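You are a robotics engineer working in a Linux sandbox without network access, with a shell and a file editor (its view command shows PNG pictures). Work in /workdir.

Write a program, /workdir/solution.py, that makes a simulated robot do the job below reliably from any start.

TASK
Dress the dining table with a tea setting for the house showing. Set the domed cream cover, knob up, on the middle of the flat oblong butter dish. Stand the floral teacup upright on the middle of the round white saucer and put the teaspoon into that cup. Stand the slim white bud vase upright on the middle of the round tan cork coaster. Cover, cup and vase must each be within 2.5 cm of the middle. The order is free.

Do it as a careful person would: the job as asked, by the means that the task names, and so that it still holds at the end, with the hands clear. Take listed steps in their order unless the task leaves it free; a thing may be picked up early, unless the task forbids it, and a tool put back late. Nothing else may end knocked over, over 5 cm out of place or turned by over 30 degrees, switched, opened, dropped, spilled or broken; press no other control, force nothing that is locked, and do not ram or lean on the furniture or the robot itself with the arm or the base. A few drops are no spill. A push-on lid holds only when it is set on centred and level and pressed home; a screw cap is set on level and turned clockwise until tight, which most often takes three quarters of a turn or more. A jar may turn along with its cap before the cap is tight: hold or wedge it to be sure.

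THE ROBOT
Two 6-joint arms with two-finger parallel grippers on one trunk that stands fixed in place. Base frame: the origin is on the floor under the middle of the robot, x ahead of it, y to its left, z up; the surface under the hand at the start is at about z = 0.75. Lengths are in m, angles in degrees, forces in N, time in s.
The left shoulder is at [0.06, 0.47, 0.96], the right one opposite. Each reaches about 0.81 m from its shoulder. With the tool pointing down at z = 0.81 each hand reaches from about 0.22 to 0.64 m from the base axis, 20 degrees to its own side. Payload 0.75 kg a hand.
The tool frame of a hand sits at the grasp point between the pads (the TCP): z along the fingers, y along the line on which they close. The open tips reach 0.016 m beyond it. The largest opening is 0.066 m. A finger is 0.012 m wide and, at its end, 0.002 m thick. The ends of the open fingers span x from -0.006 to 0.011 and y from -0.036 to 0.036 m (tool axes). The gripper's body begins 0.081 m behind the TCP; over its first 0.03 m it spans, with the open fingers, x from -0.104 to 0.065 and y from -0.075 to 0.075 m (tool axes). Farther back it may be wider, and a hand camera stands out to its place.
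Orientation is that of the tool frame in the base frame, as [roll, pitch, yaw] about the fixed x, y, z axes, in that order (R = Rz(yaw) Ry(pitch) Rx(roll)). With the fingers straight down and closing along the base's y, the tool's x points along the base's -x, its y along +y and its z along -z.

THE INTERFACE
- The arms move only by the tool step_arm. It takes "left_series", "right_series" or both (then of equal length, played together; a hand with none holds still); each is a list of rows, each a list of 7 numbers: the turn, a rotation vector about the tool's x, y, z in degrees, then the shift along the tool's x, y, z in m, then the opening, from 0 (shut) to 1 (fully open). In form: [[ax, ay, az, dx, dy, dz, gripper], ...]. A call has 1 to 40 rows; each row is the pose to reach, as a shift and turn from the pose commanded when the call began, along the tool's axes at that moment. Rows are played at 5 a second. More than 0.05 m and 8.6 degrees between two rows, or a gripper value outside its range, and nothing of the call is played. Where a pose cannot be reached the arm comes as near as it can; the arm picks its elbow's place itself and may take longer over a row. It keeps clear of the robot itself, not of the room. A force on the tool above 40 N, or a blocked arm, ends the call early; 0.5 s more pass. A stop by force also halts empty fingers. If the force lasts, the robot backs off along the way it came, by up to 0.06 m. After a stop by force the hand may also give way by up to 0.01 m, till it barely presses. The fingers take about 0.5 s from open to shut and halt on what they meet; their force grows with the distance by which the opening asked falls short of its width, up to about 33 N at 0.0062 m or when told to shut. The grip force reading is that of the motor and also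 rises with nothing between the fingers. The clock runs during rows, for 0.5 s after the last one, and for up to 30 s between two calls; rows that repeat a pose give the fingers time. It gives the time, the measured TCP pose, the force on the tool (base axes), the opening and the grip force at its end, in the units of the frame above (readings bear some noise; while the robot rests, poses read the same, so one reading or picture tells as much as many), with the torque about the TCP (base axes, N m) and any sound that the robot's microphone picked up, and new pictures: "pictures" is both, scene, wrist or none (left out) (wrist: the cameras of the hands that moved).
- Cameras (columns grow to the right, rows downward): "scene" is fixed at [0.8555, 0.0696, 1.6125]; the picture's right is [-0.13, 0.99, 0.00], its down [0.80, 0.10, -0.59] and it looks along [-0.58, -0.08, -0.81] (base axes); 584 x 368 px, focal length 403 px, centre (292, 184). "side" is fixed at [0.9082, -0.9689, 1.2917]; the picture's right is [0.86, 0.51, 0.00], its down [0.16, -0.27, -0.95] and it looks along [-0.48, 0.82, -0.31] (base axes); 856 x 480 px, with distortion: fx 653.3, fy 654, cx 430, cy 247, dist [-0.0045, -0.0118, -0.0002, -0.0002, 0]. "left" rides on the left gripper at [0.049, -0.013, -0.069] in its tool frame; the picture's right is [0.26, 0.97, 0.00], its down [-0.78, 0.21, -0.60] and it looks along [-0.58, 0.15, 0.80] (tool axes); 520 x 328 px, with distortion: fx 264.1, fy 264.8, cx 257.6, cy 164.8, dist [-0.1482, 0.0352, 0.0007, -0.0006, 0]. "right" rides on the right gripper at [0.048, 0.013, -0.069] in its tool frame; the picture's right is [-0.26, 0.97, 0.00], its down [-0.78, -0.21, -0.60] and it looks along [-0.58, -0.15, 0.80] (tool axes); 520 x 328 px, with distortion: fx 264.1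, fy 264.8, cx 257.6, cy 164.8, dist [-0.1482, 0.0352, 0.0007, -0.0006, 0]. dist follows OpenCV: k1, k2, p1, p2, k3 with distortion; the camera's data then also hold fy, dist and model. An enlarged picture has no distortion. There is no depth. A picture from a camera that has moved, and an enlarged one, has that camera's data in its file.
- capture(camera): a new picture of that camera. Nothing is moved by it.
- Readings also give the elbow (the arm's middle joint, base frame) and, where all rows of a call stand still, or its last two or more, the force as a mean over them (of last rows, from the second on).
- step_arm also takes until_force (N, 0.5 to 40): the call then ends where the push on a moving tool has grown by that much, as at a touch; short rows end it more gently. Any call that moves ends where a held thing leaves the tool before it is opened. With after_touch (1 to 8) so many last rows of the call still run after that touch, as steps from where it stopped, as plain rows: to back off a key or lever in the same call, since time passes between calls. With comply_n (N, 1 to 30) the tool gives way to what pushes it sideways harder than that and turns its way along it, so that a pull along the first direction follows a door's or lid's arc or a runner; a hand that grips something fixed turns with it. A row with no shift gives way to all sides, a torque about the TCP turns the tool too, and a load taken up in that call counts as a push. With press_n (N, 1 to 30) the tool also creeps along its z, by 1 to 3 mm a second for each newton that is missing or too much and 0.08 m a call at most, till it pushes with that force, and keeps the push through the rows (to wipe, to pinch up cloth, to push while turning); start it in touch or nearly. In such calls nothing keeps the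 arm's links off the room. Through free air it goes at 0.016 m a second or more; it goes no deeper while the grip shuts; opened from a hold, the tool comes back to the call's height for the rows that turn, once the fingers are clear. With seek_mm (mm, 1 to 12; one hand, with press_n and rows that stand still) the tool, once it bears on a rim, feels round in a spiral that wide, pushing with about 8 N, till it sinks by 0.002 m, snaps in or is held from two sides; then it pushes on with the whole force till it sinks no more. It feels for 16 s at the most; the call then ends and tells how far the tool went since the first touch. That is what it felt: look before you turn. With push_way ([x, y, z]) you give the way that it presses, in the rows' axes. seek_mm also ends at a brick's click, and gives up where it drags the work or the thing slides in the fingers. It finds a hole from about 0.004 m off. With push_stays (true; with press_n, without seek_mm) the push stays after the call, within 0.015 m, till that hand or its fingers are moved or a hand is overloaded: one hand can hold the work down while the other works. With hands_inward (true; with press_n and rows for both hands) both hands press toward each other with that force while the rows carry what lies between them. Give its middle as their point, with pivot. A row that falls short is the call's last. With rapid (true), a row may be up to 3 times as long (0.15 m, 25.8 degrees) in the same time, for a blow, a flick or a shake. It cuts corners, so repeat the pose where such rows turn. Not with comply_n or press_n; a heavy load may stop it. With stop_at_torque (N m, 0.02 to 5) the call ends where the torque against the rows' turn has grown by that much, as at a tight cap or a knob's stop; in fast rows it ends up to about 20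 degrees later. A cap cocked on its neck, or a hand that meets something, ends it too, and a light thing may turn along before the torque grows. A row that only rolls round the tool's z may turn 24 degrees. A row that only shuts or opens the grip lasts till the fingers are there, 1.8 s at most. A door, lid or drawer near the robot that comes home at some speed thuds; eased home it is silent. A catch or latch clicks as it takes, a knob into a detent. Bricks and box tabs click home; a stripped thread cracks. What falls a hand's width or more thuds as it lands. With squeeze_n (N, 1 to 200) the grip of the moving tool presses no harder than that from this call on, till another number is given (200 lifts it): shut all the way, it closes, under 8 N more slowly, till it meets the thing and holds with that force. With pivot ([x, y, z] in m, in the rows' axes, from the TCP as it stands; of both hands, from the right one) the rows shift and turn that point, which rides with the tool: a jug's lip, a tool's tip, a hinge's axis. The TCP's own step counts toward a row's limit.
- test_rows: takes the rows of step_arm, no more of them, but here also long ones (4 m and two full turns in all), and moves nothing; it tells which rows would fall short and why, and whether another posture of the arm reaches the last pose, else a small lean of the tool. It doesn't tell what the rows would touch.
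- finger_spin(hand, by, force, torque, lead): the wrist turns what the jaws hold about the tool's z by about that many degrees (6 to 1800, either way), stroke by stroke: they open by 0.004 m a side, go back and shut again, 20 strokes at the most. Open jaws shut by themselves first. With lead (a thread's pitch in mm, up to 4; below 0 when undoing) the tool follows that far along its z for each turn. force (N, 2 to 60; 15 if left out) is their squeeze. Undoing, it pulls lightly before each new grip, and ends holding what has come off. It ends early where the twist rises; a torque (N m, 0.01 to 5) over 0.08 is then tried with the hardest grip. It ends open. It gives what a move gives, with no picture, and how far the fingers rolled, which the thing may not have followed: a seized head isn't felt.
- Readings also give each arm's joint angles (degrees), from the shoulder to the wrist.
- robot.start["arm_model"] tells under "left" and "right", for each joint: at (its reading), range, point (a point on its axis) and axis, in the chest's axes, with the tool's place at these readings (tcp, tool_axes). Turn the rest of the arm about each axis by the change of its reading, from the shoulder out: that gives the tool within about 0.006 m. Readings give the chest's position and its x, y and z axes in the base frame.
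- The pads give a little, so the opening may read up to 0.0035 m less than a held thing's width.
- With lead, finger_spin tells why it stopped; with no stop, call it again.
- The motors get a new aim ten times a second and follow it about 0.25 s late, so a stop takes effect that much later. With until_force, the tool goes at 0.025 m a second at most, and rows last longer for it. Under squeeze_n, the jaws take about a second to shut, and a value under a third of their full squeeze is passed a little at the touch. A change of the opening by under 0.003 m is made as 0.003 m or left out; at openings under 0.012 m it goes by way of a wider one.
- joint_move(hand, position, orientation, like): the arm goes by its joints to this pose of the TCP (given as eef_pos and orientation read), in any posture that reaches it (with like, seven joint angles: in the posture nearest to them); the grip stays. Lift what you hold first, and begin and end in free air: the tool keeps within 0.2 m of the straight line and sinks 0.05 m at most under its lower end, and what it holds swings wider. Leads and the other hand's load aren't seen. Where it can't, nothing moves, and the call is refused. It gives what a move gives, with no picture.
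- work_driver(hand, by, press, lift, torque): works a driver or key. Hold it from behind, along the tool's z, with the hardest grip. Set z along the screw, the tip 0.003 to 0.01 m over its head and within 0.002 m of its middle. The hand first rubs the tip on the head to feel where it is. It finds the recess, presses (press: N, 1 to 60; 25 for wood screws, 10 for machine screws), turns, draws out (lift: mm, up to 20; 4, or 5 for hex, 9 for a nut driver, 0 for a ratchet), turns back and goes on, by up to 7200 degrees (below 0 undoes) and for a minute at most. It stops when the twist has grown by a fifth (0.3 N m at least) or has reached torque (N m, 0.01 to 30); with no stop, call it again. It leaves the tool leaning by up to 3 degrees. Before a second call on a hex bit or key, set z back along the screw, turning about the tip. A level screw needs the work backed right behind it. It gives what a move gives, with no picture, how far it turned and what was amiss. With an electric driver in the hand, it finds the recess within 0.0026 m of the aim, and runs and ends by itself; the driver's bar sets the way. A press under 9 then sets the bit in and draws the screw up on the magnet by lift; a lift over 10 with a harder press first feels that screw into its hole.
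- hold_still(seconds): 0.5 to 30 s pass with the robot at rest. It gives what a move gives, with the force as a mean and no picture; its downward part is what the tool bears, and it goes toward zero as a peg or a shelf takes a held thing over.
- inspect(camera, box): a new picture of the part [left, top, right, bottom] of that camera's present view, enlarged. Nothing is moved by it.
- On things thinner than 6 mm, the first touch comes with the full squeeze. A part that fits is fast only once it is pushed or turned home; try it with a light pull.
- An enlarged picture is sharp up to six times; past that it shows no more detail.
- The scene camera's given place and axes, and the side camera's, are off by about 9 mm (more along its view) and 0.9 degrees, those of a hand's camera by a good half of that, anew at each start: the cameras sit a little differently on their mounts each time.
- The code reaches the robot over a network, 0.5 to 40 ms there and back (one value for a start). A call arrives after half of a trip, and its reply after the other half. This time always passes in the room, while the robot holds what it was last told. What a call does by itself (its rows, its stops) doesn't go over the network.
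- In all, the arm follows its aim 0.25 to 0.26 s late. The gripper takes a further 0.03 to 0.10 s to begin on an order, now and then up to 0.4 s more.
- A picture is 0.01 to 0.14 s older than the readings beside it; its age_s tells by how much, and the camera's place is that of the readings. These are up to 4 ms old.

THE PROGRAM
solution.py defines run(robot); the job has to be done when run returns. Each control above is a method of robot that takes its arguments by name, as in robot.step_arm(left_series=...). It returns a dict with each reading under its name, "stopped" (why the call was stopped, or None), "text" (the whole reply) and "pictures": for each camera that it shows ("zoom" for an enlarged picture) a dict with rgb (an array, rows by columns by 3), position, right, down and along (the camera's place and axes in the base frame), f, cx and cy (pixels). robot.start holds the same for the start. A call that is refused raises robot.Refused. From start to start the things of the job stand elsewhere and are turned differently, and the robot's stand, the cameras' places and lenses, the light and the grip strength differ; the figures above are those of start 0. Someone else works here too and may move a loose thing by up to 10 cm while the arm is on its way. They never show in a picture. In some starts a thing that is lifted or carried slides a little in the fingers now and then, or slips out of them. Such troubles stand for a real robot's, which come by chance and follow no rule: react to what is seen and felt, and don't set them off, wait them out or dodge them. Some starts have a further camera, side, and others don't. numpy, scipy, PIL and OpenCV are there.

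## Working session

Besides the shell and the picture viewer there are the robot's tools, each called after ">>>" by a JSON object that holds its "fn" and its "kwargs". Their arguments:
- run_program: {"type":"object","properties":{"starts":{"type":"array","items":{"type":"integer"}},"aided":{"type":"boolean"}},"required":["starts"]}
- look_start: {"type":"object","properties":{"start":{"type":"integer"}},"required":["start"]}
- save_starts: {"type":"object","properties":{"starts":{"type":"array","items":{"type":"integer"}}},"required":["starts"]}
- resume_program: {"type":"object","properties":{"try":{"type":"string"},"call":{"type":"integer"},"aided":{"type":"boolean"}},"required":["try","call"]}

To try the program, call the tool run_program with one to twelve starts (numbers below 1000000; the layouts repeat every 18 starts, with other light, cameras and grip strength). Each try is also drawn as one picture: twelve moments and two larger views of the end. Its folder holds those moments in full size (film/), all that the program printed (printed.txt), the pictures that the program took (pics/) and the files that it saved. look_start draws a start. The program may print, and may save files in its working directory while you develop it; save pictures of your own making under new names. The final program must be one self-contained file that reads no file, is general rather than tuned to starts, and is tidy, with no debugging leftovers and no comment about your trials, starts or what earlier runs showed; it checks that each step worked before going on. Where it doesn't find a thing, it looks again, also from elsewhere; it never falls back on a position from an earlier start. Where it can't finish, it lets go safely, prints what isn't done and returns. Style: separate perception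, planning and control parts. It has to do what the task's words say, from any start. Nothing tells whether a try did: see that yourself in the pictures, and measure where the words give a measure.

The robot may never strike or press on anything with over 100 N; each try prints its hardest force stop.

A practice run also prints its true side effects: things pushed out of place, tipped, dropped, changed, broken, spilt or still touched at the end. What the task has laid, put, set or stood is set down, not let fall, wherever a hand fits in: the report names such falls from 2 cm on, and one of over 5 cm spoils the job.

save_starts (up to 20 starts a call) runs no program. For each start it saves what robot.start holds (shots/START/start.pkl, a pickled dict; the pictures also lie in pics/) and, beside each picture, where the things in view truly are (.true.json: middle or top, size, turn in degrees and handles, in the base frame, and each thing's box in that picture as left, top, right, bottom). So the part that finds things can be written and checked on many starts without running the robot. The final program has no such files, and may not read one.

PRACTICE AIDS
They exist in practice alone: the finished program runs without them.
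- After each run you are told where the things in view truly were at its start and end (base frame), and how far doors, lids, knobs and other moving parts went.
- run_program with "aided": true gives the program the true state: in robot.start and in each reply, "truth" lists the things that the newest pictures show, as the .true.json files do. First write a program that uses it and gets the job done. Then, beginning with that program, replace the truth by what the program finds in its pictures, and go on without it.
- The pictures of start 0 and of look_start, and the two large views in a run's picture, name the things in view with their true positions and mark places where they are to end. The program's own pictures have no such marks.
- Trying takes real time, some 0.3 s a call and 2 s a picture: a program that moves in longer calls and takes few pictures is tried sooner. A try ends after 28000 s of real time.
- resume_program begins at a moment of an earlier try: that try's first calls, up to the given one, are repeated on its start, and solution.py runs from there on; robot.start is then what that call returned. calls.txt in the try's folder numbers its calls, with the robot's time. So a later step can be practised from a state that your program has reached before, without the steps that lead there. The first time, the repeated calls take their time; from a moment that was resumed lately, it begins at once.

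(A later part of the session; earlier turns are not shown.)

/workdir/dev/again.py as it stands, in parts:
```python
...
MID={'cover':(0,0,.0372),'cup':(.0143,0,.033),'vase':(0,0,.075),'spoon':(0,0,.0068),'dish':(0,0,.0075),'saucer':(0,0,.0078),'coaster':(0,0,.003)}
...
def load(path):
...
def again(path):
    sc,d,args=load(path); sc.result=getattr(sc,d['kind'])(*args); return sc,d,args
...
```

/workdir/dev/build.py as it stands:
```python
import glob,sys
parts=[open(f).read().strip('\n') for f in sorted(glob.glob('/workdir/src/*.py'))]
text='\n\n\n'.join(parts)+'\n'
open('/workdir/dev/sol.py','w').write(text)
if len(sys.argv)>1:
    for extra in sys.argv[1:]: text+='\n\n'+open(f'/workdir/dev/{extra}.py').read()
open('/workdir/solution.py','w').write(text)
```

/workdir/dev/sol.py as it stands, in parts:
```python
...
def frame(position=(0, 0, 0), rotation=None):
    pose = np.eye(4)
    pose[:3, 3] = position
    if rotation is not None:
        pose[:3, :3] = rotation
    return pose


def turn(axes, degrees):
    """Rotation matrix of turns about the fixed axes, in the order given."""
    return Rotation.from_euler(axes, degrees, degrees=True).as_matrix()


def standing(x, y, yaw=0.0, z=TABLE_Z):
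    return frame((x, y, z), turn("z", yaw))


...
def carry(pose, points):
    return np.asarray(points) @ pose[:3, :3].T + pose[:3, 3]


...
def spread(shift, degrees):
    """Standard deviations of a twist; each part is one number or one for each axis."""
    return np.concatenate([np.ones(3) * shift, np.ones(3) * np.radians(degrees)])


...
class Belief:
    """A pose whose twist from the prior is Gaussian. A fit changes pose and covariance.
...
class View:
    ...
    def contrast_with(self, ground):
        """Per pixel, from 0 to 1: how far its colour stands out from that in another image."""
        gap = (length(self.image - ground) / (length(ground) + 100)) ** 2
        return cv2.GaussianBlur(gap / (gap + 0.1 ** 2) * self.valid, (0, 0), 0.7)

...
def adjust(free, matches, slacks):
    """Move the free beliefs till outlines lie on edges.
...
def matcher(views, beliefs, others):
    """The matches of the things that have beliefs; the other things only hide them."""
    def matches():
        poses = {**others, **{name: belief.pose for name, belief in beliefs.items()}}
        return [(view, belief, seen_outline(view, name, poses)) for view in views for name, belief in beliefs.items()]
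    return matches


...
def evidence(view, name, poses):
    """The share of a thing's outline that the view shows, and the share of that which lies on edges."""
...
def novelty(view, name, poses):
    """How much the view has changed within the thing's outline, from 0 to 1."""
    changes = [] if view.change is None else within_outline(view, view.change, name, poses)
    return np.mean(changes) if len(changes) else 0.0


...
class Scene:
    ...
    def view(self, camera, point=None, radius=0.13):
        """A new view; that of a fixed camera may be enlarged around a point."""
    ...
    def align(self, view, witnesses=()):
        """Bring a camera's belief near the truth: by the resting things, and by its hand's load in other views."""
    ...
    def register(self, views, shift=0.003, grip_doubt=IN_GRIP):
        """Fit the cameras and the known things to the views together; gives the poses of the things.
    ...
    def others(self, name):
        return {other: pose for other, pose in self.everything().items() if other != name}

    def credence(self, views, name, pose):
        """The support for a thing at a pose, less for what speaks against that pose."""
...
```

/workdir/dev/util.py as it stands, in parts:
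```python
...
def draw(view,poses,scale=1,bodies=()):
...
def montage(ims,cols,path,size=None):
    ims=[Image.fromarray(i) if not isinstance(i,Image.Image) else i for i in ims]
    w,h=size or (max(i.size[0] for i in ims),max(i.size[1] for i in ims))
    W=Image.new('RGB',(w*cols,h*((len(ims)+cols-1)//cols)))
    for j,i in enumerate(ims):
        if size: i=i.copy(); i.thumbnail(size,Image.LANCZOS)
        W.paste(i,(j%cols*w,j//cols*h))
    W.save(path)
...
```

```bash
cd /workdir && export OMP_NUM_THREADS=1 && grep -B6 -A8 "STOPPED" runs/039_start207/log.txt | cut -c1-200; for s in 204 207 212 213 214 215 216 217; do echo == $s; grep -E "FORCE [a-z]+ (touch|touch/open|shut) " runs/039_start$s/log.txt | cut -c1-110 | awk '{$1="";$2="";$3="";$4="";print}'; done; python3 dev/build.py
```

```text
[28 70s] FORCE left reach f [16.2 -6.6 -4.4] tips 81.1 cmd-meas z 29.8 sag z 30.2 w 22.4 rows 7 q [-23.  18.  33. -32.  31.  45.]
[28 70s] reach miss [ 0.1 -0.2 -0.4 -0.1 -0.1 -0. ] cpu 0.0
[30 70s] LOOK 5 dis:97/- sau:97/- vas:89/- cup:91/- coa:93/- spo:86/- cov:93/85
[30 70s]     left corr [-0.4  1.1 -0.2  0.   0.1  0.2] w 22.4 grip [-0.  -1.6  0.6] [-0.6 -0.6  1.1] tilt 1.5
[30 70s]     err [ 1.6 -0.9 -0. ] cov[ 0.5 -1.3 -0.9]t1
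[30 70s] safest_path heights 3 3 4 4 4 4 4 4 4 4 4 4 4 3 3 cpu 1.1
[31 73s] STOPPED stopped in row 3 (left hand): the force on the tool passed its limit at 40 N (the readings are from after the stop); the commanded pose is now the measured one | time: 72.7 left_eef_p
[31 73s] FORCE left None f [-25.8   9.2   2.9] tips 74.2 cmd-meas z 42.2 sag z 10.6 w 22.4 rows 22 q [-24.  20.  37. -32.  29.  46.]
[31 73s] SETBACK in bring the left arm did not finish a move: stopped in row 3 (left hand): the force on the tool passed its limit at 40 N (the readings are from after the stop); the commanded pose is
[32 75s] shut width 22.4 z 842.4 tips 75.9 sag [0.  0.8 0.  0.  0.  0. ] cpu 0.0
[32 75s] reach miss [0.  0.  5.4 0.  0.  0. ] cpu 0.0
[34 75s] LOOK 6 dis:97/- sau:97/- vas:90/- cup:91/- coa:93/- spo:86/- cov:94/85
[34 75s]     left corr [-0.2 -0.2  0.3  0.1  0.   0.1] w 22.4 grip [ 0.8 -0.1 -0.1] [-0.1  0.4  0.2] tilt 0.4
[34 75s]     err [ 1.7 -0.9 -0. ] cov[ 0.9 -1.7 -0.6]t1
[34 75s] safest_path heights 3 3 4 4 4 4 4 4 4 4 4 4 4 3 3 cpu 1.0
== 204
    touch f [-0.8 -1.8 1.4] tips 0.1 cmd-meas z -2.0 sag z -1.9 w 32.0 rows 6 q [ 50. 55.
    touch f [ 1. 2.2 12.7] tips -0.0 cmd-meas z -5.4 sag z -1.9 w 32.3 rows 5 q [ 50. 55
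    touch/open f [-2.7 -0.7 -1.4] tips 0.0 cmd-meas z -2.0 sag z -1.9 w 31.7 rows 3 q [ 50.
    shut f [3.3 5. 0.8] tips 0.1 cmd-meas z -1.9 sag z -1.9 w 6.7 rows 7 q [ 50. 55. 110.
== 207
    touch f [-3. -2.5 2.1] tips -0.4 cmd-meas z 0.4 sag z -0.0 w 31.5 rows 6 q [ 37. 53.
    touch f [-3.7 -3.6 7.5] tips -0.6 cmd-meas z -3.0 sag z -0.0 w 31.5 rows 5 q [ 37. 53
    touch/open f [-3.4 -2.7 4.1] tips -0.5 cmd-meas z -0.1 sag z -0.0 w 31.5 rows 3 q [ 37
    shut f [-1.6 -2.2 1.1] tips -0.4 cmd-meas z -0.1 sag z -0.0 w 6.8 rows 7 q [ 37. 53.
== 212
    touch f [-1.5 3.5 1. ] tips 1.5 cmd-meas z 4.7 sag z 6.2 w 32.0 rows 5 q [-67. 24. 46
    touch f [-1.3 3. 1. ] tips 0.3 cmd-meas z 2.2 sag z 6.2 w 32.0 rows 6 q [-67. 24. 46
    touch/open f [ 2.4 -6.4 -0.4] tips 0.4 cmd-meas z 6.2 sag z 6.2 w 32.0 rows 3 q [-67. 24
    shut f [-2.5 5.1 -0.2] tips -0.5 cmd-meas z 7.1 sag z 6.2 w 6.6 rows 7 q [-67. 24. 46.
== 213
    touch f [ 2.9 -4.5 2.3] tips -0.4 cmd-meas z 11.9 sag z 11.6 w 31.9 rows 5 q [-59. 21.
    touch f [ 8.9 -14.6 7.3] tips -1.3 cmd-meas z 9.3 sag z 11.6 w 32.1 rows 5 q [-59. 21
    touch/open f [-6.8 10.2 3.7] tips -1.2 cmd-meas z 11.5 sag z 11.6 w 32.1 rows 3 q [-59.
    shut f [-4.5 9.7 2.5] tips -1.2 cmd-meas z 11.6 sag z 11.6 w 6.7 rows 7 q [-60. 21. 4
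== 214
    touch f [-4.5 11.6 1.1] tips 0.5 cmd-meas z 2.6 sag z 3.1 w 31.9 rows 6 q [-69. 25. 5
    touch f [ 2.4 -4.9 4.1] tips -0.5 cmd-meas z -0.0 sag z 3.1 w 32.4 rows 5 q [-69. 25.
    touch/open f [ 2.3 -4.4 3.7] tips -0.5 cmd-meas z 3.1 sag z 3.1 w 32.2 rows 3 q [-70.
    shut f [ 1.5 -3.9 2.2] tips -0.3 cmd-meas z 3.0 sag z 3.1 w 7.0 rows 7 q [-70. 25. 50
== 215
    touch f [ 5.8 4.6 -0.9] tips -0.1 cmd-meas z 2.8 sag z 2.8 w 31.9 rows 6 q [ 36. 36.
    touch f [-11.2 -8.9 1.4] tips -0.5 cmd-meas z -0.3 sag z 2.8 w 31.9 rows 5 q [ 36. 3
    touch/open f [-3.9 -2.5 -0.3] tips 0.2 cmd-meas z 2.1 sag z 2.8 w 31.9 rows 3 q [ 36. 3
    shut f [-2.2 0. -0.2] tips 0.4 cmd-meas z 2.7 sag z 2.8 w 6.7 rows 7 q [ 36. 35. 70.
== 216
    touch f [-5.9 13.8 -0.9] tips 2.1 cmd-meas z 4.1 sag z 6.2 w 31.9 rows 6 q [-70. 21. 4
    touch f [ 3.3 -8. -0.3] tips -1.3 cmd-meas z 3.8 sag z 6.2 w 31.9 rows 6 q [-70. 20.
    touch/open f [-6.6 16.2 -0.7] tips -1.1 cmd-meas z 6.0 sag z 6.2 w 31.9 rows 3 q [-70.
    shut f [-5.3 13.4 -0.6] tips -0.5 cmd-meas z 5.7 sag z 6.2 w 6.9 rows 7 q [-70. 20. 41
== 217
    touch f [-1.4 -2.4 -1. ] tips 1.6 cmd-meas z 1.0 sag z 2.6 w 31.8 rows 5 q [ 49. 41.
    touch f [1.6 2. 0.9] tips -0.4 cmd-meas z -0.7 sag z 2.6 w 31.8 rows 6 q [ 49. 41.
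    touch/open f [ 1.4 0.9 -1.4] tips -0.3 cmd-meas z 2.6 sag z 2.6 w 31.8 rows 3 q [ 49.
    shut f [1.8 0.8 0.9] tips -0.2 cmd-meas z 2.5 sag z 2.6 w 6.6 rows 7 q [ 49. 41. 81
```

```bash
cd /workdir && export OMP_NUM_THREADS=1 && python3 dev/build.py && cp solution.py /tmp/solution_final1.py && cp -r src /tmp/src_v10 && grep -c -E "_p\(|pickle|truth\"|'truth'" solution.py; awk 'length>120' solution.py | wc -l; tail -25 solution.py
```

```text
0
0
            return
    let_go(scene, hand)


def run(robot):
    hands = {side: Hand(robot, side) for side in HANDS}
    scene = Scene(robot, hands)
    agenda, fruitless = Agenda(scene), 0
    for rounds_left in range(ROUNDS, -1, -1):
        try:
            look_around(scene, agenda.open_steps(), fruitless)
            if not agenda.open_steps() or fruitless == len(VIEWPOINTS) or not rounds_left:
                break
            step = agenda.advance() or (agenda.make_room() if fruitless else None)
            fruitless = 0 if step else fruitless + 1
            if step:
                name, hand, grasp, goal = step
                for other in hands.values():
                    withdraw(other, viewpoint(other))
                pick_up(scene, hand, name, grasp)
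                deliver(scene, hand, goal)
        except Setback as setback:
            print(setback)
    for name, step in STEPS.items():
        print(("done: " if is_done(name, scene.poses) else "NOT done: ") + step)
```

>>> {"fn": "run_program", "kwargs": {"starts": [218,219,220,221,222,223,224,225,226,227,228,229]}}

```text
start 218: the program ran to its end; ended at 347 s after 195 calls; force stops 0; side effects: none; picture: runs/040_start218/film.png
truly, at the start (base frame, m): butter dish lid middle [0.566, 0.16, 0.787], turned 90.0 degrees; butter dish top [0.56, -0.138, 0.756], turned 14.0 degrees; floral teacup middle [0.402, 0.188, 0.783], turned 0.0 degrees; saucer top [0.35, 0.001, 0.755], turned -18.0 degrees; teaspoon middle [0.336, -0.228, 0.757], turned -85.0 degrees; bud vase middle [0.551, -0.29, 0.825], turned -82.0 degrees; coaster top [0.418, -0.385, 0.756], turned 77.0 degrees; gold-rimmed saucer middle [0.35, 0.001, 0.759], turned -18.0 degrees; coaster middle [0.418, -0.385, 0.753], turned 77.0 degrees; butter dish middle [0.56, -0.138, 0.758], turned 14.0 degrees
truly, at the end (base frame, m): butter dish lid middle [0.561, -0.135, 0.794], turned 13.0 degrees; butter dish top [0.56, -0.138, 0.756], turned 14.0 degrees; floral teacup middle [0.362, 0.0, 0.788], turned 3.0 degrees; saucer top [0.35, 0.001, 0.755], turned -18.0 degrees; teaspoon middle [0.345, 0.029, 0.811], turned -87.0 degrees; bud vase middle [0.417, -0.385, 0.831], turned -80.0 degrees; coaster top [0.418, -0.385, 0.756], turned 77.0 degrees; coaster middle [0.418, -0.385, 0.753], turned 77.0 degrees
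done: set the cover on the butter dish
done: stand the cup on the saucer
done: put the spoon into the cup
done: stand the vase on the coaster

start 219: the program ran to its end; ended at 287 s after 161 calls; force stops 0; side effects: none; picture: runs/040_start219/film.png
truly, at the start (base frame, m): butter dish lid middle [0.529, 0.281, 0.787], turned 90.0 degrees; butter dish top [0.54, 0.031, 0.756], turned 90.0 degrees; floral teacup middle [0.329, 0.23, 0.783], turned 0.0 degrees; saucer top [0.378, 0.059, 0.755], turned -3.0 degrees; teaspoon middle [0.37, -0.049, 0.757], turned 0.0 degrees; bud vase middle [0.472, -0.234, 0.825], turned -177.0 degrees; coaster top [0.27, -0.177, 0.756], turned 97.0 degrees; coaster middle [0.27, -0.177, 0.753], turned 97.0 degrees; gold-rimmed saucer middle [0.378, 0.059, 0.759], turned -3.0 degrees; butter dish middle [0.54, 0.031, 0.758], turned 90.0 degrees
truly, at the end (base frame, m): butter dish lid middle [0.541, 0.029, 0.794], turned 89.0 degrees; butter dish top [0.54, 0.031, 0.756], turned 90.0 degrees; floral teacup middle [0.389, 0.059, 0.788], turned -2.0 degrees; saucer top [0.378, 0.059, 0.755], turned -3.0 degrees; teaspoon middle [0.345, 0.067, 0.811], turned -19.0 degrees; bud vase middle [0.269, -0.178, 0.831], turned -180.0 degrees; coaster top [0.27, -0.177, 0.756], turned 96.0 degrees; coaster middle [0.27, -0.177, 0.753], turned 96.0 degrees
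done: set the cover on the butter dish
done: stand the cup on the saucer
done: put the spoon into the cup
done: stand the vase on the coaster

start 220: the program ran to its end; ended at 294 s after 167 calls; force stops 0; side effects: none; picture: runs/040_start220/film.png
truly, at the start (base frame, m): butter dish lid middle [0.524, 0.231, 0.787], turned 90.0 degrees; butter dish top [0.59, 0.04, 0.756], turned 90.0 degrees; floral teacup middle [0.35, 0.291, 0.783], turned 0.0 degrees; saucer top [0.36, 0.097, 0.755], turned 178.0 degrees; teaspoon middle [0.378, -0.053, 0.757], turned 180.0 degrees; bud vase middle [0.512, -0.23, 0.825], turned -20.0 degrees; coaster top [0.312, -0.139, 0.756], turned -102.0 degrees; coaster middle [0.312, -0.139, 0.753], turned -102.0 degrees; gold-rimmed saucer middle [0.36, 0.097, 0.759], turned 178.0 degrees; butter dish middle [0.59, 0.04, 0.758], turned 90.0 degrees
truly, at the end (base frame, m): butter dish lid middle [0.593, 0.038, 0.794], turned 91.0 degrees; butter dish top [0.59, 0.04, 0.756], turned 90.0 degrees; floral teacup middle [0.371, 0.094, 0.788], turned -12.0 degrees; saucer top [0.36, 0.097, 0.755], turned 178.0 degrees; teaspoon middle [0.385, 0.114, 0.812], turned -147.0 degrees; bud vase middle [0.31, -0.14, 0.831], turned -19.0 degrees; coaster top [0.312, -0.139, 0.756], turned -102.0 degrees
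the table has changed on the way to the cover
done: set the cover on the butter dish
done: stand the cup on the saucer
done: put the spoon into the cup
done: stand the vase on the coaster

start 221: the program ran to its end; ended at 353 s after 197 calls; force stops 0; side effects: none; picture: runs/040_start221/film.png
truly, at the start (base frame, m): butter dish lid middle [0.537, 0.227, 0.787], turned 90.0 degrees; butter dish top [0.568, -0.087, 0.756], turned 98.0 degrees; floral teacup middle [0.378, 0.209, 0.783], turned 0.0 degrees; saucer top [0.327, 0.008, 0.755], turned 141.0 degrees; teaspoon middle [0.37, -0.152, 0.757], turned 0.0 degrees; bud vase middle [0.519, -0.273, 0.825], turned 120.0 degrees; coaster top [0.311, -0.293, 0.756], turned -179.0 degrees; gold-rimmed saucer middle [0.327, 0.008, 0.759], turned 141.0 degrees; coaster middle [0.311, -0.293, 0.753], turned -179.0 degrees; butter dish middle [0.568, -0.087, 0.758], turned 98.0 degrees
truly, at the end (base frame, m): butter dish lid middle [0.57, -0.086, 0.794], turned 98.0 degrees; floral teacup middle [0.337, 0.008, 0.788], turned 2.0 degrees; saucer top [0.327, 0.008, 0.755], turned 141.0 degrees; teaspoon middle [0.301, 0.03, 0.812], turned -46.0 degrees; bud vase middle [0.311, -0.293, 0.831], turned 118.0 degrees; coaster top [0.311, -0.293, 0.756], turned -179.0 degrees; coaster middle [0.311, -0.293, 0.753], turned -179.0 degrees
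the table has changed on the way to the cover
done: set the cover on the butter dish
done: stand the cup on the saucer
done: put the spoon into the cup
done: stand the vase on the coaster

start 222: the program ran to its end; ended at 489 s after 280 calls; force stops 0; side effects: none; picture: runs/040_start222/film.png
truly, at the start (base frame, m): butter dish lid middle [0.619, 0.186, 0.787], turned 90.0 degrees; butter dish top [0.59, -0.097, 0.756], turned 90.0 degrees; floral teacup middle [0.45, 0.132, 0.783], turned 0.0 degrees; saucer top [0.432, -0.145, 0.755], turned -170.0 degrees; teaspoon middle [0.291, -0.179, 0.757], turned 96.0 degrees; bud vase middle [0.594, -0.241, 0.825], turned -5.0 degrees; coaster top [0.47, -0.366, 0.756], turned -157.0 degrees; gold-rimmed saucer middle [0.432, -0.145, 0.759], turned -170.0 degrees; coaster middle [0.47, -0.366, 0.753], turned -157.0 degrees
truly, at the end (base frame, m): butter dish lid middle [0.594, -0.095, 0.794], turned -89.0 degrees; butter dish top [0.59, -0.097, 0.756], turned 90.0 degrees; floral teacup middle [0.443, -0.147, 0.788], turned -2.0 degrees; saucer top [0.432, -0.145, 0.755], turned -170.0 degrees; teaspoon middle [0.43, -0.178, 0.812], turned 88.0 degrees; bud vase middle [0.47, -0.366, 0.831], turned -4.0 degrees; coaster top [0.47, -0.366, 0.756], turned -157.0 degrees; coaster middle [0.47, -0.366, 0.753], turned -157.0 degrees
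the table has changed on the way to the cover
the right hand does not get where it is sent
the table has changed on the way with the vase
done: set the cover on the butter dish
done: stand the cup on the saucer
done: put the spoon into the cup
done: stand the vase on the coaster

start 223: the program ran to its end; ended at 396 s after 218 calls; force stops 0; side effects: none; picture: runs/040_start223/film.png
truly, at the start (base frame, m): butter dish lid middle [0.537, 0.187, 0.787], turned 90.0 degrees; butter dish top [0.574, -0.064, 0.756], turned 84.0 degrees; floral teacup middle [0.38, 0.136, 0.783], turned 0.0 degrees; saucer top [0.363, -0.024, 0.755], turned 103.0 degrees; teaspoon middle [0.347, -0.163, 0.757], turned -178.0 degrees; bud vase middle [0.564, -0.222, 0.825], turned 8.0 degrees; coaster top [0.428, -0.266, 0.756], turned 100.0 degrees; coaster middle [0.428, -0.266, 0.753], turned 100.0 degrees; gold-rimmed saucer middle [0.363, -0.024, 0.759], turned 103.0 degrees; butter dish middle [0.574, -0.064, 0.758], turned 84.0 degrees
truly, at the end (base frame, m): butter dish lid middle [0.576, -0.061, 0.794], turned 85.0 degrees; floral teacup middle [0.379, -0.026, 0.788], turned 2.0 degrees; saucer top [0.363, -0.024, 0.755], turned 103.0 degrees; teaspoon middle [0.393, -0.018, 0.81], turned -166.0 degrees; bud vase middle [0.427, -0.267, 0.831], turned 16.0 degrees; coaster top [0.428, -0.266, 0.756], turned 100.0 degrees; coaster middle [0.428, -0.266, 0.753], turned 100.0 degrees
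the table has changed on the way to the spoon
done: set the cover on the butter dish
done: stand the cup on the saucer
done: put the spoon into the cup
done: stand the vase on the coaster

start 224: the program ran to its end; ended at 483 s after 253 calls; force stops 0; side effects: none; picture: runs/040_start224/film.png
truly, at the start (base frame, m): butter dish lid middle [0.511, 0.257, 0.787], turned 90.0 degrees; butter dish top [0.582, -0.093, 0.756], turned 87.0 degrees; floral teacup middle [0.301, 0.218, 0.783], turned 0.0 degrees; saucer top [0.366, -0.019, 0.755], turned 4.0 degrees; teaspoon middle [0.388, -0.15, 0.757], turned -172.0 degrees; bud vase middle [0.592, -0.29, 0.825], turned 162.0 degrees; coaster top [0.413, -0.302, 0.756], turned 163.0 degrees; coaster middle [0.413, -0.302, 0.753], turned 163.0 degrees; gold-rimmed saucer middle [0.366, -0.019, 0.759], turned 4.0 degrees; butter dish middle [0.582, -0.093, 0.758], turned 87.0 degrees
truly, at the end (base frame, m): butter dish lid middle [0.582, -0.091, 0.794], turned 91.0 degrees; floral teacup middle [0.376, -0.02, 0.788], turned 2.0 degrees; saucer top [0.366, -0.019, 0.755], turned 4.0 degrees; teaspoon middle [0.391, -0.014, 0.81], turned -164.0 degrees; bud vase middle [0.414, -0.302, 0.831], turned 163.0 degrees; coaster top [0.413, -0.302, 0.756], turned 163.0 degrees; coaster middle [0.413, -0.302, 0.753], turned 163.0 degrees
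the right arm did not finish a move: stopped in row 27 (right hand): the held thing left the tool; the commanded pose is now the measured one
the cover has slipped from the fingers
the right arm did not finish a move: stopped in row 10 (right hand): the held thing left the tool; the commanded pose is now the measured one
the spoon has slipped from the fingers
the fingers missed the spoon
done: set the cover on the butter dish
done: stand the cup on the saucer
done: put the spoon into the cup
done: stand the vase on the coaster

start 225: the program ran to its end; ended at 312 s after 172 calls; force stops 0; side effects: none; picture: runs/040_start225/film.png
truly, at the start (base frame, m): butter dish lid middle [0.705, 0.13, 0.787], turned 90.0 degrees; butter dish top [0.59, -0.042, 0.756], turned 90.0 degrees; floral teacup middle [0.428, 0.163, 0.783], turned 0.0 degrees; saucer top [0.44, -0.012, 0.755], turned 0.0 degrees; teaspoon middle [0.321, -0.168, 0.757], turned 109.0 degrees; bud vase middle [0.587, -0.192, 0.825], turned 31.0 degrees; coaster top [0.444, -0.235, 0.756], turned 34.0 degrees; coaster middle [0.444, -0.235, 0.753], turned 34.0 degrees; gold-rimmed saucer middle [0.44, -0.012, 0.759], turned 0.0 degrees; butter dish middle [0.59, -0.042, 0.758], turned 90.0 degrees
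truly, at the end (base frame, m): butter dish lid middle [0.594, -0.04, 0.794], turned 90.0 degrees; butter dish top [0.59, -0.042, 0.756], turned 90.0 degrees; floral teacup middle [0.448, -0.014, 0.788], turned 0.0 degrees; saucer top [0.44, -0.012, 0.755], turned 0.0 degrees; teaspoon middle [0.456, 0.01, 0.812], turned -135.0 degrees; bud vase middle [0.443, -0.235, 0.831], turned 26.0 degrees; coaster top [0.444, -0.235, 0.756], turned 34.0 degrees; coaster middle [0.444, -0.235, 0.753], turned 34.0 degrees
done: set the cover on the butter dish
done: stand the cup on the saucer
done: put the spoon into the cup
done: stand the vase on the coaster

start 226: the program ran to its end; ended at 324 s after 176 calls; force stops 0; side effects: none; picture: runs/040_start226/film.png
truly, at the start (base frame, m): butter dish lid middle [0.634, 0.251, 0.787], turned 90.0 degrees; butter dish top [0.59, 0.041, 0.756], turned 90.0 degrees; floral teacup middle [0.457, 0.249, 0.783], turned 0.0 degrees; saucer top [0.366, 0.062, 0.755], turned 147.0 degrees; teaspoon middle [0.348, -0.109, 0.757], turned -148.0 degrees; bud vase middle [0.588, -0.134, 0.825], turned -85.0 degrees; coaster top [0.404, -0.251, 0.756], turned -140.0 degrees; coaster middle [0.404, -0.251, 0.753], turned -140.0 degrees; gold-rimmed saucer middle [0.366, 0.062, 0.759], turned 147.0 degrees; butter dish middle [0.59, 0.041, 0.758], turned 90.0 degrees
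truly, at the end (base frame, m): butter dish lid middle [0.591, 0.041, 0.794], turned 91.0 degrees; butter dish top [0.59, 0.041, 0.756], turned 90.0 degrees; floral teacup middle [0.377, 0.061, 0.788], turned 0.0 degrees; saucer top [0.366, 0.062, 0.755], turned 147.0 degrees; teaspoon middle [0.384, 0.083, 0.811], turned -137.0 degrees; bud vase middle [0.402, -0.252, 0.831], turned -60.0 degrees; coaster top [0.404, -0.251, 0.756], turned -140.0 degrees; coaster middle [0.404, -0.251, 0.753], turned -140.0 degrees
the table has changed on the way to the cover
done: set the cover on the butter dish
done: stand the cup on the saucer
done: put the spoon into the cup
done: stand the vase on the coaster

start 227: the program ran to its end; ended at 1467 s after 523 calls; force stops 0; side effects: none; picture: runs/040_start227/film.png
truly, at the start (base frame, m): butter dish lid middle [0.562, 0.286, 0.787], turned 90.0 degrees; butter dish top [0.59, -0.02, 0.756], turned 90.0 degrees; floral teacup middle [0.332, 0.23, 0.783], turned 0.0 degrees; saucer top [0.338, 0.027, 0.755], turned 65.0 degrees; teaspoon middle [0.42, -0.1, 0.757], turned 0.0 degrees; bud vase middle [0.508, -0.289, 0.825], turned 77.0 degrees; coaster top [0.379, -0.3, 0.756], turned -12.0 degrees; gold-rimmed saucer middle [0.338, 0.027, 0.759], turned 65.0 degrees; coaster middle [0.379, -0.3, 0.753], turned -12.0 degrees
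truly, at the end (base frame, m): butter dish lid middle [0.592, -0.02, 0.794], turned 90.0 degrees; floral teacup middle [0.348, 0.031, 0.788], turned 28.0 degrees; saucer top [0.338, 0.027, 0.755], turned 65.0 degrees; teaspoon middle [0.279, -0.054, 0.752], turned -7.0 degrees; bud vase middle [0.379, -0.3, 0.831], turned 78.0 degrees; coaster top [0.379, -0.3, 0.756], turned -12.0 degrees; coaster middle [0.379, -0.3, 0.753], turned -12.0 degrees
the right arm did not finish a move: stopped in row 15 (right hand): the held thing left the tool; the commanded pose is now the measured one
the spoon has slipped from the fingers
the table has changed on the way to the spoon
done: set the cover on the butter dish
done: stand the cup on the saucer
NOT done: put the spoon into the cup
done: stand the vase on the coaster

start 228: the program ran to its end; ended at 319 s after 170 calls; force stops 0; side effects: none; picture: runs/040_start228/film.png
truly, at the start (base frame, m): butter dish lid middle [0.54, 0.31, 0.787], turned 90.0 degrees; butter dish top [0.582, 0.119, 0.756], turned 83.0 degrees; floral teacup middle [0.331, 0.404, 0.783], turned 0.0 degrees; saucer top [0.39, 0.156, 0.755], turned 0.0 degrees; teaspoon middle [0.331, 0.035, 0.757], turned -179.0 degrees; bud vase middle [0.565, -0.044, 0.825], turned -167.0 degrees; coaster top [0.362, -0.072, 0.756], turned 150.0 degrees; coaster middle [0.362, -0.072, 0.753], turned 150.0 degrees; gold-rimmed saucer middle [0.39, 0.156, 0.759], turned 0.0 degrees; butter dish middle [0.582, 0.119, 0.758], turned 83.0 degrees
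truly, at the end (base frame, m): butter dish lid middle [0.584, 0.118, 0.794], turned 82.0 degrees; butter dish top [0.582, 0.119, 0.756], turned 83.0 degrees; floral teacup middle [0.399, 0.155, 0.788], turned -3.0 degrees; saucer top [0.39, 0.156, 0.755], turned 0.0 degrees; teaspoon middle [0.404, 0.183, 0.813], turned -124.0 degrees; bud vase middle [0.36, -0.073, 0.831], turned 174.0 degrees; coaster top [0.362, -0.072, 0.756], turned 150.0 degrees
the table has changed on the way to the spoon
done: set the cover on the butter dish
done: stand the cup on the saucer
done: put the spoon into the cup
done: stand the vase on the coaster

start 229: the program ran to its end; ended at 399 s after 242 calls; force stops 0; side effects: none; picture: runs/040_start229/film.png
truly, at the start (base frame, m): butter dish lid middle [0.642, 0.286, 0.787], turned 90.0 degrees; butter dish top [0.59, -0.041, 0.756], turned 90.0 degrees; floral teacup middle [0.349, 0.145, 0.783], turned 0.0 degrees; saucer top [0.434, 0.002, 0.755], turned 85.0 degrees; teaspoon middle [0.326, -0.213, 0.757], turned 71.0 degrees; bud vase middle [0.549, -0.316, 0.825], turned -99.0 degrees; coaster top [0.439, -0.277, 0.756], turned 177.0 degrees; gold-rimmed saucer middle [0.434, 0.002, 0.759], turned 85.0 degrees; coaster middle [0.439, -0.277, 0.753], turned 177.0 degrees; butter dish middle [0.59, -0.041, 0.758], turned 90.0 degrees
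truly, at the end (base frame, m): butter dish lid middle [0.593, -0.039, 0.794], turned 91.0 degrees; butter dish top [0.59, -0.041, 0.756], turned 90.0 degrees; floral teacup middle [0.442, 0.003, 0.788], turned -2.0 degrees; saucer top [0.434, 0.002, 0.755], turned 85.0 degrees; teaspoon middle [0.462, 0.001, 0.812], turned -180.0 degrees; bud vase middle [0.439, -0.276, 0.831], turned -101.0 degrees; coaster top [0.439, -0.277, 0.756], turned 177.0 degrees; coaster middle [0.439, -0.277, 0.753], turned 177.0 degrees
done: set the cover on the butter dish
done: stand the cup on the saucer
done: put the spoon into the cup
done: stand the vase on the coaster
```

View /workdir/runs/040_start227/film.png

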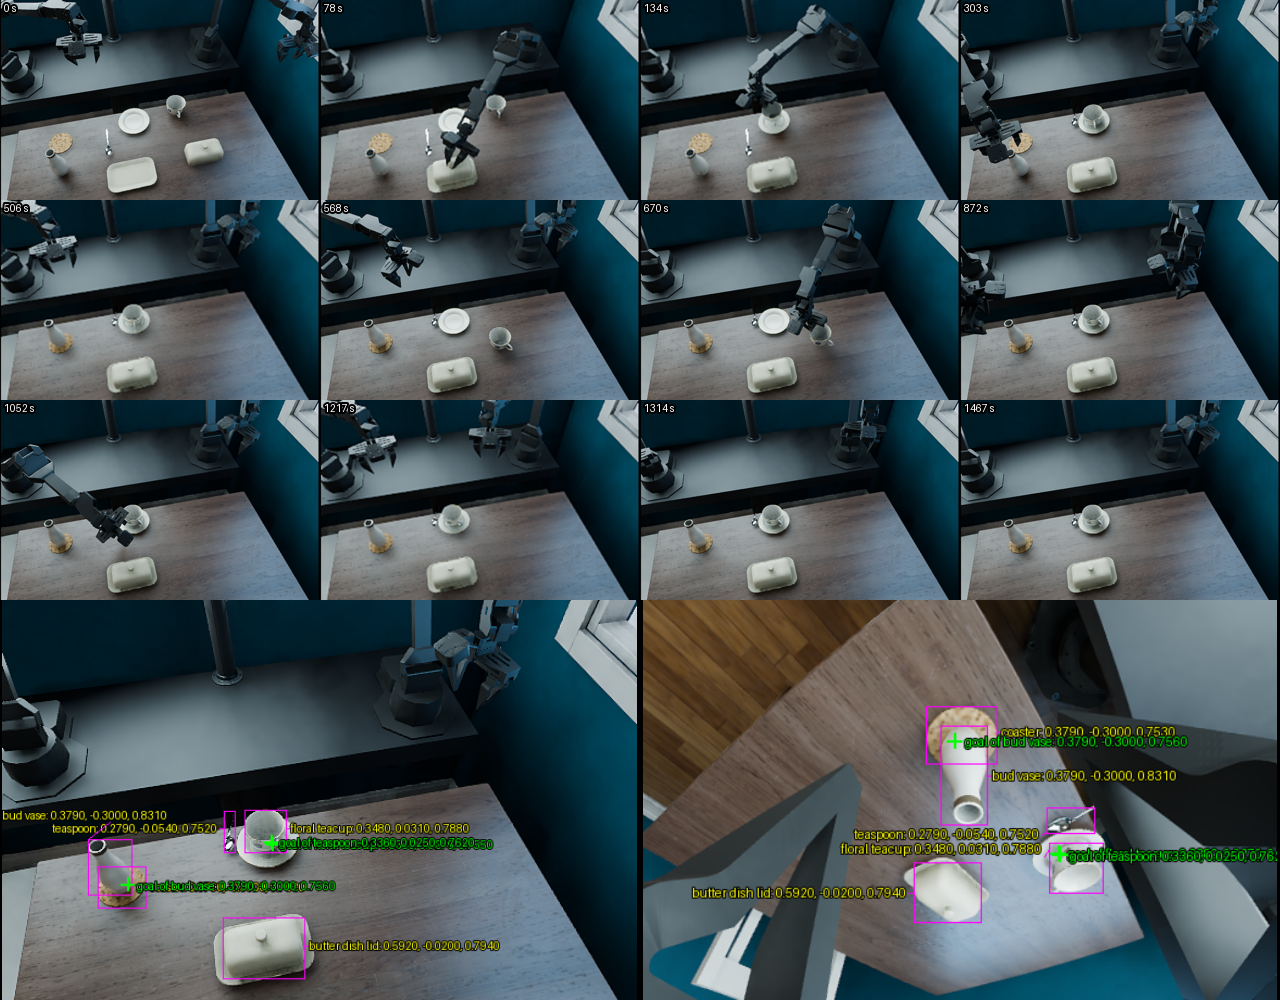

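```bash
cd /workdir; awk '{printf "%s:%s:%s  ", $1,$2,substr($4,1,4)} NR%10==0{print ""}' runs/040_start227/calls.txt | sed -n 9,20p; ls runs/040_start227/pics | grep png | sed -n 55,120p | tr '\n' ' '
```

```text
81:157.3:capt  82:157.3:capt  83:157.3:capt  84:165.0:step  85:165.0:capt  86:165.0:capt  87:169.3:step  88:169.3:capt  89:169.4:capt  90:173.0:step  
91:174.3:step  92:174.3:capt  93:174.3:capt  94:176.5:step  95:177.9:step  96:179.8:step  97:181.4:step  98:182.6:step  99:184.5:step  100:186.4:step  
101:187.9:step  102:188.0:capt  103:188.0:capt  104:194.1:step  105:196.0:step  106:197.4:step  107:200.3:step  108:206.0:step  109:210.8:step  110:210.8:capt  
111:210.8:capt  112:210.9:capt  113:212.9:capt  114:227.4:insp  115:227.8:insp  116:228.3:insp  117:228.5:insp  118:232.1:insp  119:232.3:insp  120:262.4:insp  
121:262.8:insp  122:263.2:insp  123:263.5:insp  124:263.7:insp  125:267.4:insp  126:267.8:insp  127:271.6:insp  128:272.1:insp  129:272.4:insp  130:275.0:insp  
131:277.8:insp  132:280.7:insp  133:283.6:insp  134:286.4:insp  135:294.3:step  136:298.4:step  137:298.5:capt  138:298.5:capt  139:300.6:step  140:301.9:step  
141:303.2:step  142:303.2:capt  143:303.3:capt  144:306.8:step  145:308.1:step  146:308.1:capt  147:308.1:capt  148:310.7:step  149:313.3:step  150:313.3:capt  
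151:313.4:capt  152:319.6:step  153:319.6:insp  154:319.6:capt  155:322.1:step  156:322.1:insp  157:322.2:capt  158:324.7:step  159:326.4:step  160:327.6:step  
161:327.6:insp  162:327.6:capt  163:330.4:step  164:334.2:step  165:338.7:step  166:338.7:capt  167:338.8:capt  168:338.8:capt  169:340.6:capt  170:354.2:insp  
171:354.5:insp  172:354.7:insp  173:355.0:insp  174:355.3:insp  175:359.0:insp  176:359.2:insp  177:389.2:insp  178:389.6:insp  179:390.0:insp  180:390.5:insp  
181:390.8:insp  182:394.4:insp  183:394.7:insp  184:398.1:insp  185:398.4:insp  186:398.9:insp  187:401.7:insp  188:404.2:insp  189:407.1:insp  190:409.9:insp  
191:412.7:insp  192:419.8:step  193:423.0:step  194:423.0:capt  195:423.0:capt  196:423.0:capt  197:424.8:capt  198:438.9:insp  199:439.3:insp  200:439.6:insp  
131_side.png 132_zoom.png 134_zoom.png 135_zoom.png 136_zoom.png 137_zoom.png 138_zoom.png 139_zoom.png 141_zoom.png 142_zoom.png 143_zoom.png 144_zoom.png 145_zoom.png 146_zoom.png 147_zoom.png 148_zoom.png 149_zoom.png 150_zoom.png 151_zoom.png 153_zoom.png 154_zoom.png 155_zoom.png 159_scene.png 160_right.png 164_scene.png 165_right.png 168_scene.png 169_right.png 172_scene.png 173_right.png 175_zoom.png 176_right.png 178_zoom.png 179_right.png 183_zoom.png 184_right.png 189_scene.png 190_left.png 191_right.png 192_side.png 193_zoom.png 194_zoom.png 195_zoom.png 196_zoom.png 197_zoom.png 198_zoom.png 200_zoom.png 201_zoom.png 203_zoom.png 204_zoom.png 205_zoom.png 206_zoom.png 207_zoom.png 208_zoom.png 209_zoom.png 210_zoom.png 211_zoom.png 212_zoom.png 213_zoom.png 214_zoom.png 215_zoom.png 217_zoom.png 220_scene.png 221_left.png 222_right.png 223_side.png 
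```

```bash
cd /workdir && ls runs/040_start227/pics | grep png | sed -n 44,58p | tr '\n' ' ' && python3 - <<'EOF'
import cv2, numpy as np, glob
d='runs/040_start227/pics/'
names=['119_right','128_scene','130_right','131_side','132_zoom','129_left']
import os
fs=sorted(f for f in glob.glob(d+'*.png') if 117<=int(os.path.basename(f)[:3])<=132)
print(fs)
ims=[cv2.resize(cv2.imread(f),(584,368)) for f in fs[-7:]]
ims=[(255*(i/255.)**0.7).astype(np.uint8) for i in ims][-6:]
cv2.imwrite('/tmp/v227.png',np.vstack([np.hstack(ims[:2]),np.hstack(ims[2:4]),np.hstack(ims[4:6])]))
EOF
```

```text
101_scene.png 102_right.png 104_scene.png 105_right.png 108_scene.png 109_right.png 119_scene.png 120_right.png 128_scene.png 129_left.png 130_right.png 131_side.png 132_zoom.png 134_zoom.png 135_zoom.png ['runs/040_start227/pics/119_scene.png', 'runs/040_start227/pics/120_right.png', 'runs/040_start227/pics/128_scene.png', 'runs/040_start227/pics/129_left.png', 'runs/040_start227/pics/130_right.png', 'runs/040_start227/pics/131_side.png', 'runs/040_start227/pics/132_zoom.png']
```

View /tmp/v227.png

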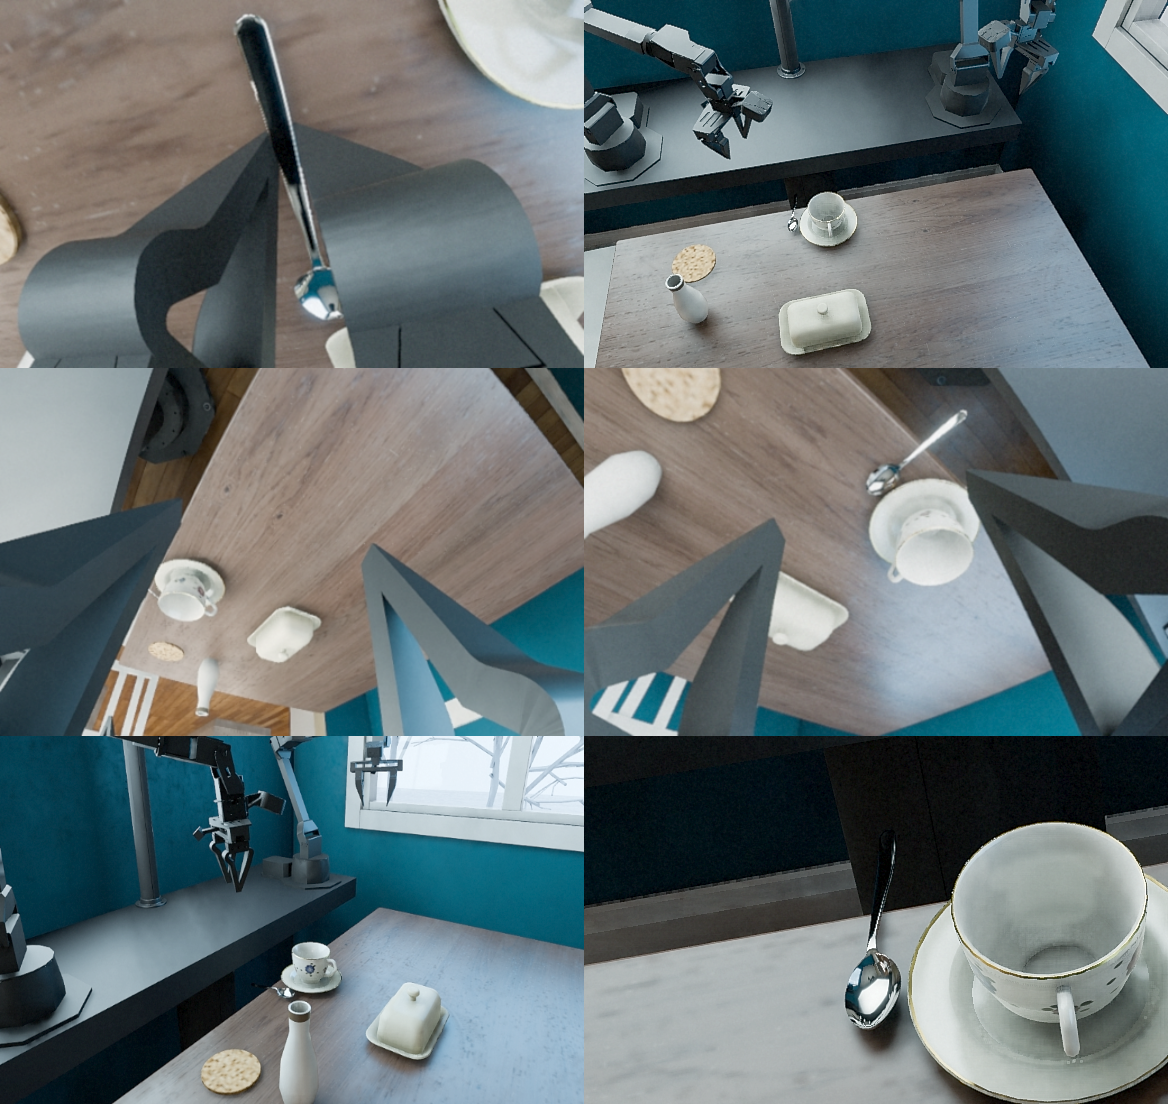

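```bash
cd /workdir/dev && export OMP_NUM_THREADS=1 && cat > t_tip.py <<'EOF'
from again import *
for p in sys.argv[1:]:
    sc,d,args=load(p); T=d['truth']['spoon']
    views=[]; sc.overview=sc.view('scene')
    if sc.before_spoon is not None: sc.overview.change=sc.overview.contrast_with(sc.before_spoon)
    sc.poses.pop('spoon',None)
    for v in (sc.overview,sc.view('left'),sc.view('right')):
        views.append(v); sc.align(v); sc.poses=sc.register(views,0.02)
    g=np.median([carry(sc.poses[k],MID[k])-d['truth'][k]['centre'] for k in sc.poses],0)*[1,1,0]
    c=np.array(T['centre'])+g; views.append(sc.view('scene',c,0.09)); others=sc.others('spoon')
    print(p,T['centre'],T['yaw'],T.get('tilt'))
    for tip in (0,4,8,12):
        pose=standing(*c[:2],T['yaw'])@frame((0.047,0,0))@frame(rotation=turn('y',-tip))@frame((-0.047,0,0))
        for tilt in (0.01,3):
            b=Belief(pose,spread((0.01,0.01,0.0015 if tilt>1 else 1e-4),(tilt,tilt,15)))
            adjust([b],matcher(views,{'spoon':b},others),(3,2,2,1.5,1.5))
            P={**others,'spoon':b.pose}
            print('  tip',tip,tilt,'->',np.round(Rotation.from_matrix(b.pose[:3,:3]).as_euler('xyz',degrees=True)),(carry(b.pose,MID['spoon'])-c)*1e3,'cred %.2f'%sc.credence(views,'spoon',b.pose),[(round(s,1),round(e,2)) for s,e in [evidence(v,'spoon',P) for v in views]],'nov %.2f'%novelty(sc.overview,'spoon',P))
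    montage([draw(v,P) for v in views],2,'/tmp/again.png')
EOF
python3 t_tip.py ../runs/031_start16/state43.pkl ../runs/031_start16/state35.pkl
```

```text
../runs/031_start16/state43.pkl [0.292, -0.034, 0.754] 20.0 10
  tip 0 0.01 -> [-0. -0. 21.] [ 0.4 -0.2  2.8] cred 0.68 [(1.0, 0.44), (np.float64(0.3), 0.65), (1.0, 0.62), (1.0, 0.63)] nov 0.69
  tip 0 3 -> [-2. -3. 20.] [0.7 0.3 1.2] cred 0.73 [(1.0, 0.52), (np.float64(0.3), 0.79), (1.0, 0.63), (1.0, 0.64)] nov 0.71
  tip 4 0.01 -> [-0. -4. 20.] [-0.1  0.3 -0.5] cred 0.73 [(1.0, 0.5), (np.float64(0.2), 0.91), (1.0, 0.6), (1.0, 0.66)] nov 0.71
  tip 4 3 -> [-3. -4. 20.] [ 0.4  0.4 -0.1] cred 0.74 [(1.0, 0.5), (np.float64(0.3), 0.91), (1.0, 0.61), (1.0, 0.67)] nov 0.71
  tip 8 0.01 -> [-0. -8. 20.] [-0.6  0.5 -3.8] cred 0.68 [(1.0, 0.48), (np.float64(0.3), 0.68), (1.0, 0.51), (1.0, 0.67)] nov 0.70
  tip 8 3 -> [-3. -8. 19.] [ 0.4  0.6 -2.5] cred 0.69 [(1.0, 0.49), (np.float64(0.3), 0.65), (1.0, 0.53), (1.0, 0.69)] nov 0.71
  tip 12 0.01 -> [ -0. -12.  19.] [-0.9  0.7 -7.1] cred 0.64 [(1.0, 0.52), (np.float64(0.3), 0.48), (1.0, 0.44), (1.0, 0.67)] nov 0.68
  tip 12 3 -> [ -3. -10.  19.] [-0.2  0.6 -4.8] cred 0.68 [(1.0, 0.49), (np.float64(0.3), 0.57), (1.0, 0.51), (1.0, 0.7)] nov 0.70
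../runs/031_start16/state35.pkl [0.292, -0.034, 0.754] 20.0 10
  tip 0 0.01 -> [-0. -0. 21.] [ 0.2 -0.3  2.8] cred 0.70 [(1.0, 0.45), (np.float64(0.3), 0.68), (1.0, 0.65), (1.0, 0.63)] nov 0.69
  tip 0 3 -> [-2. -4. 20.] [1.  0.3 1.4] cred 0.76 [(1.0, 0.51), (np.float64(0.3), 0.88), (1.0, 0.66), (1.0, 0.67)] nov 0.71
  tip 4 0.01 -> [-0. -4. 20.] [-0.2  0.2 -0.5] cred 0.75 [(1.0, 0.5), (np.float64(0.2), 0.98), (1.0, 0.61), (1.0, 0.66)] nov 0.71
  tip 4 3 -> [-2. -4. 20.] [0.3 0.2 0.1] cred 0.75 [(1.0, 0.5), (np.float64(0.3), 0.98), (1.0, 0.62), (1.0, 0.67)] nov 0.71
  tip 8 0.01 -> [-0. -8. 20.] [-0.8  0.4 -3.8] cred 0.68 [(1.0, 0.49), (np.float64(0.3), 0.7), (1.0, 0.52), (1.0, 0.67)] nov 0.70
  tip 8 3 -> [-2. -8. 19.] [ 0.5  0.5 -2.3] cred 0.71 [(1.0, 0.49), (np.float64(0.3), 0.69), (1.0, 0.57), (1.0, 0.69)] nov 0.71
  tip 12 0.01 -> [ -0. -12.  19.] [-1.1  0.7 -7.1] cred 0.63 [(1.0, 0.5), (np.float64(0.3), 0.44), (1.0, 0.44), (1.0, 0.67)] nov 0.69
  tip 12 3 -> [ -2. -10.  19.] [-0.3  0.6 -4.4] cred 0.69 [(1.0, 0.49), (np.float64(0.3), 0.63), (1.0, 0.51), (1.0, 0.71)] nov 0.70
```

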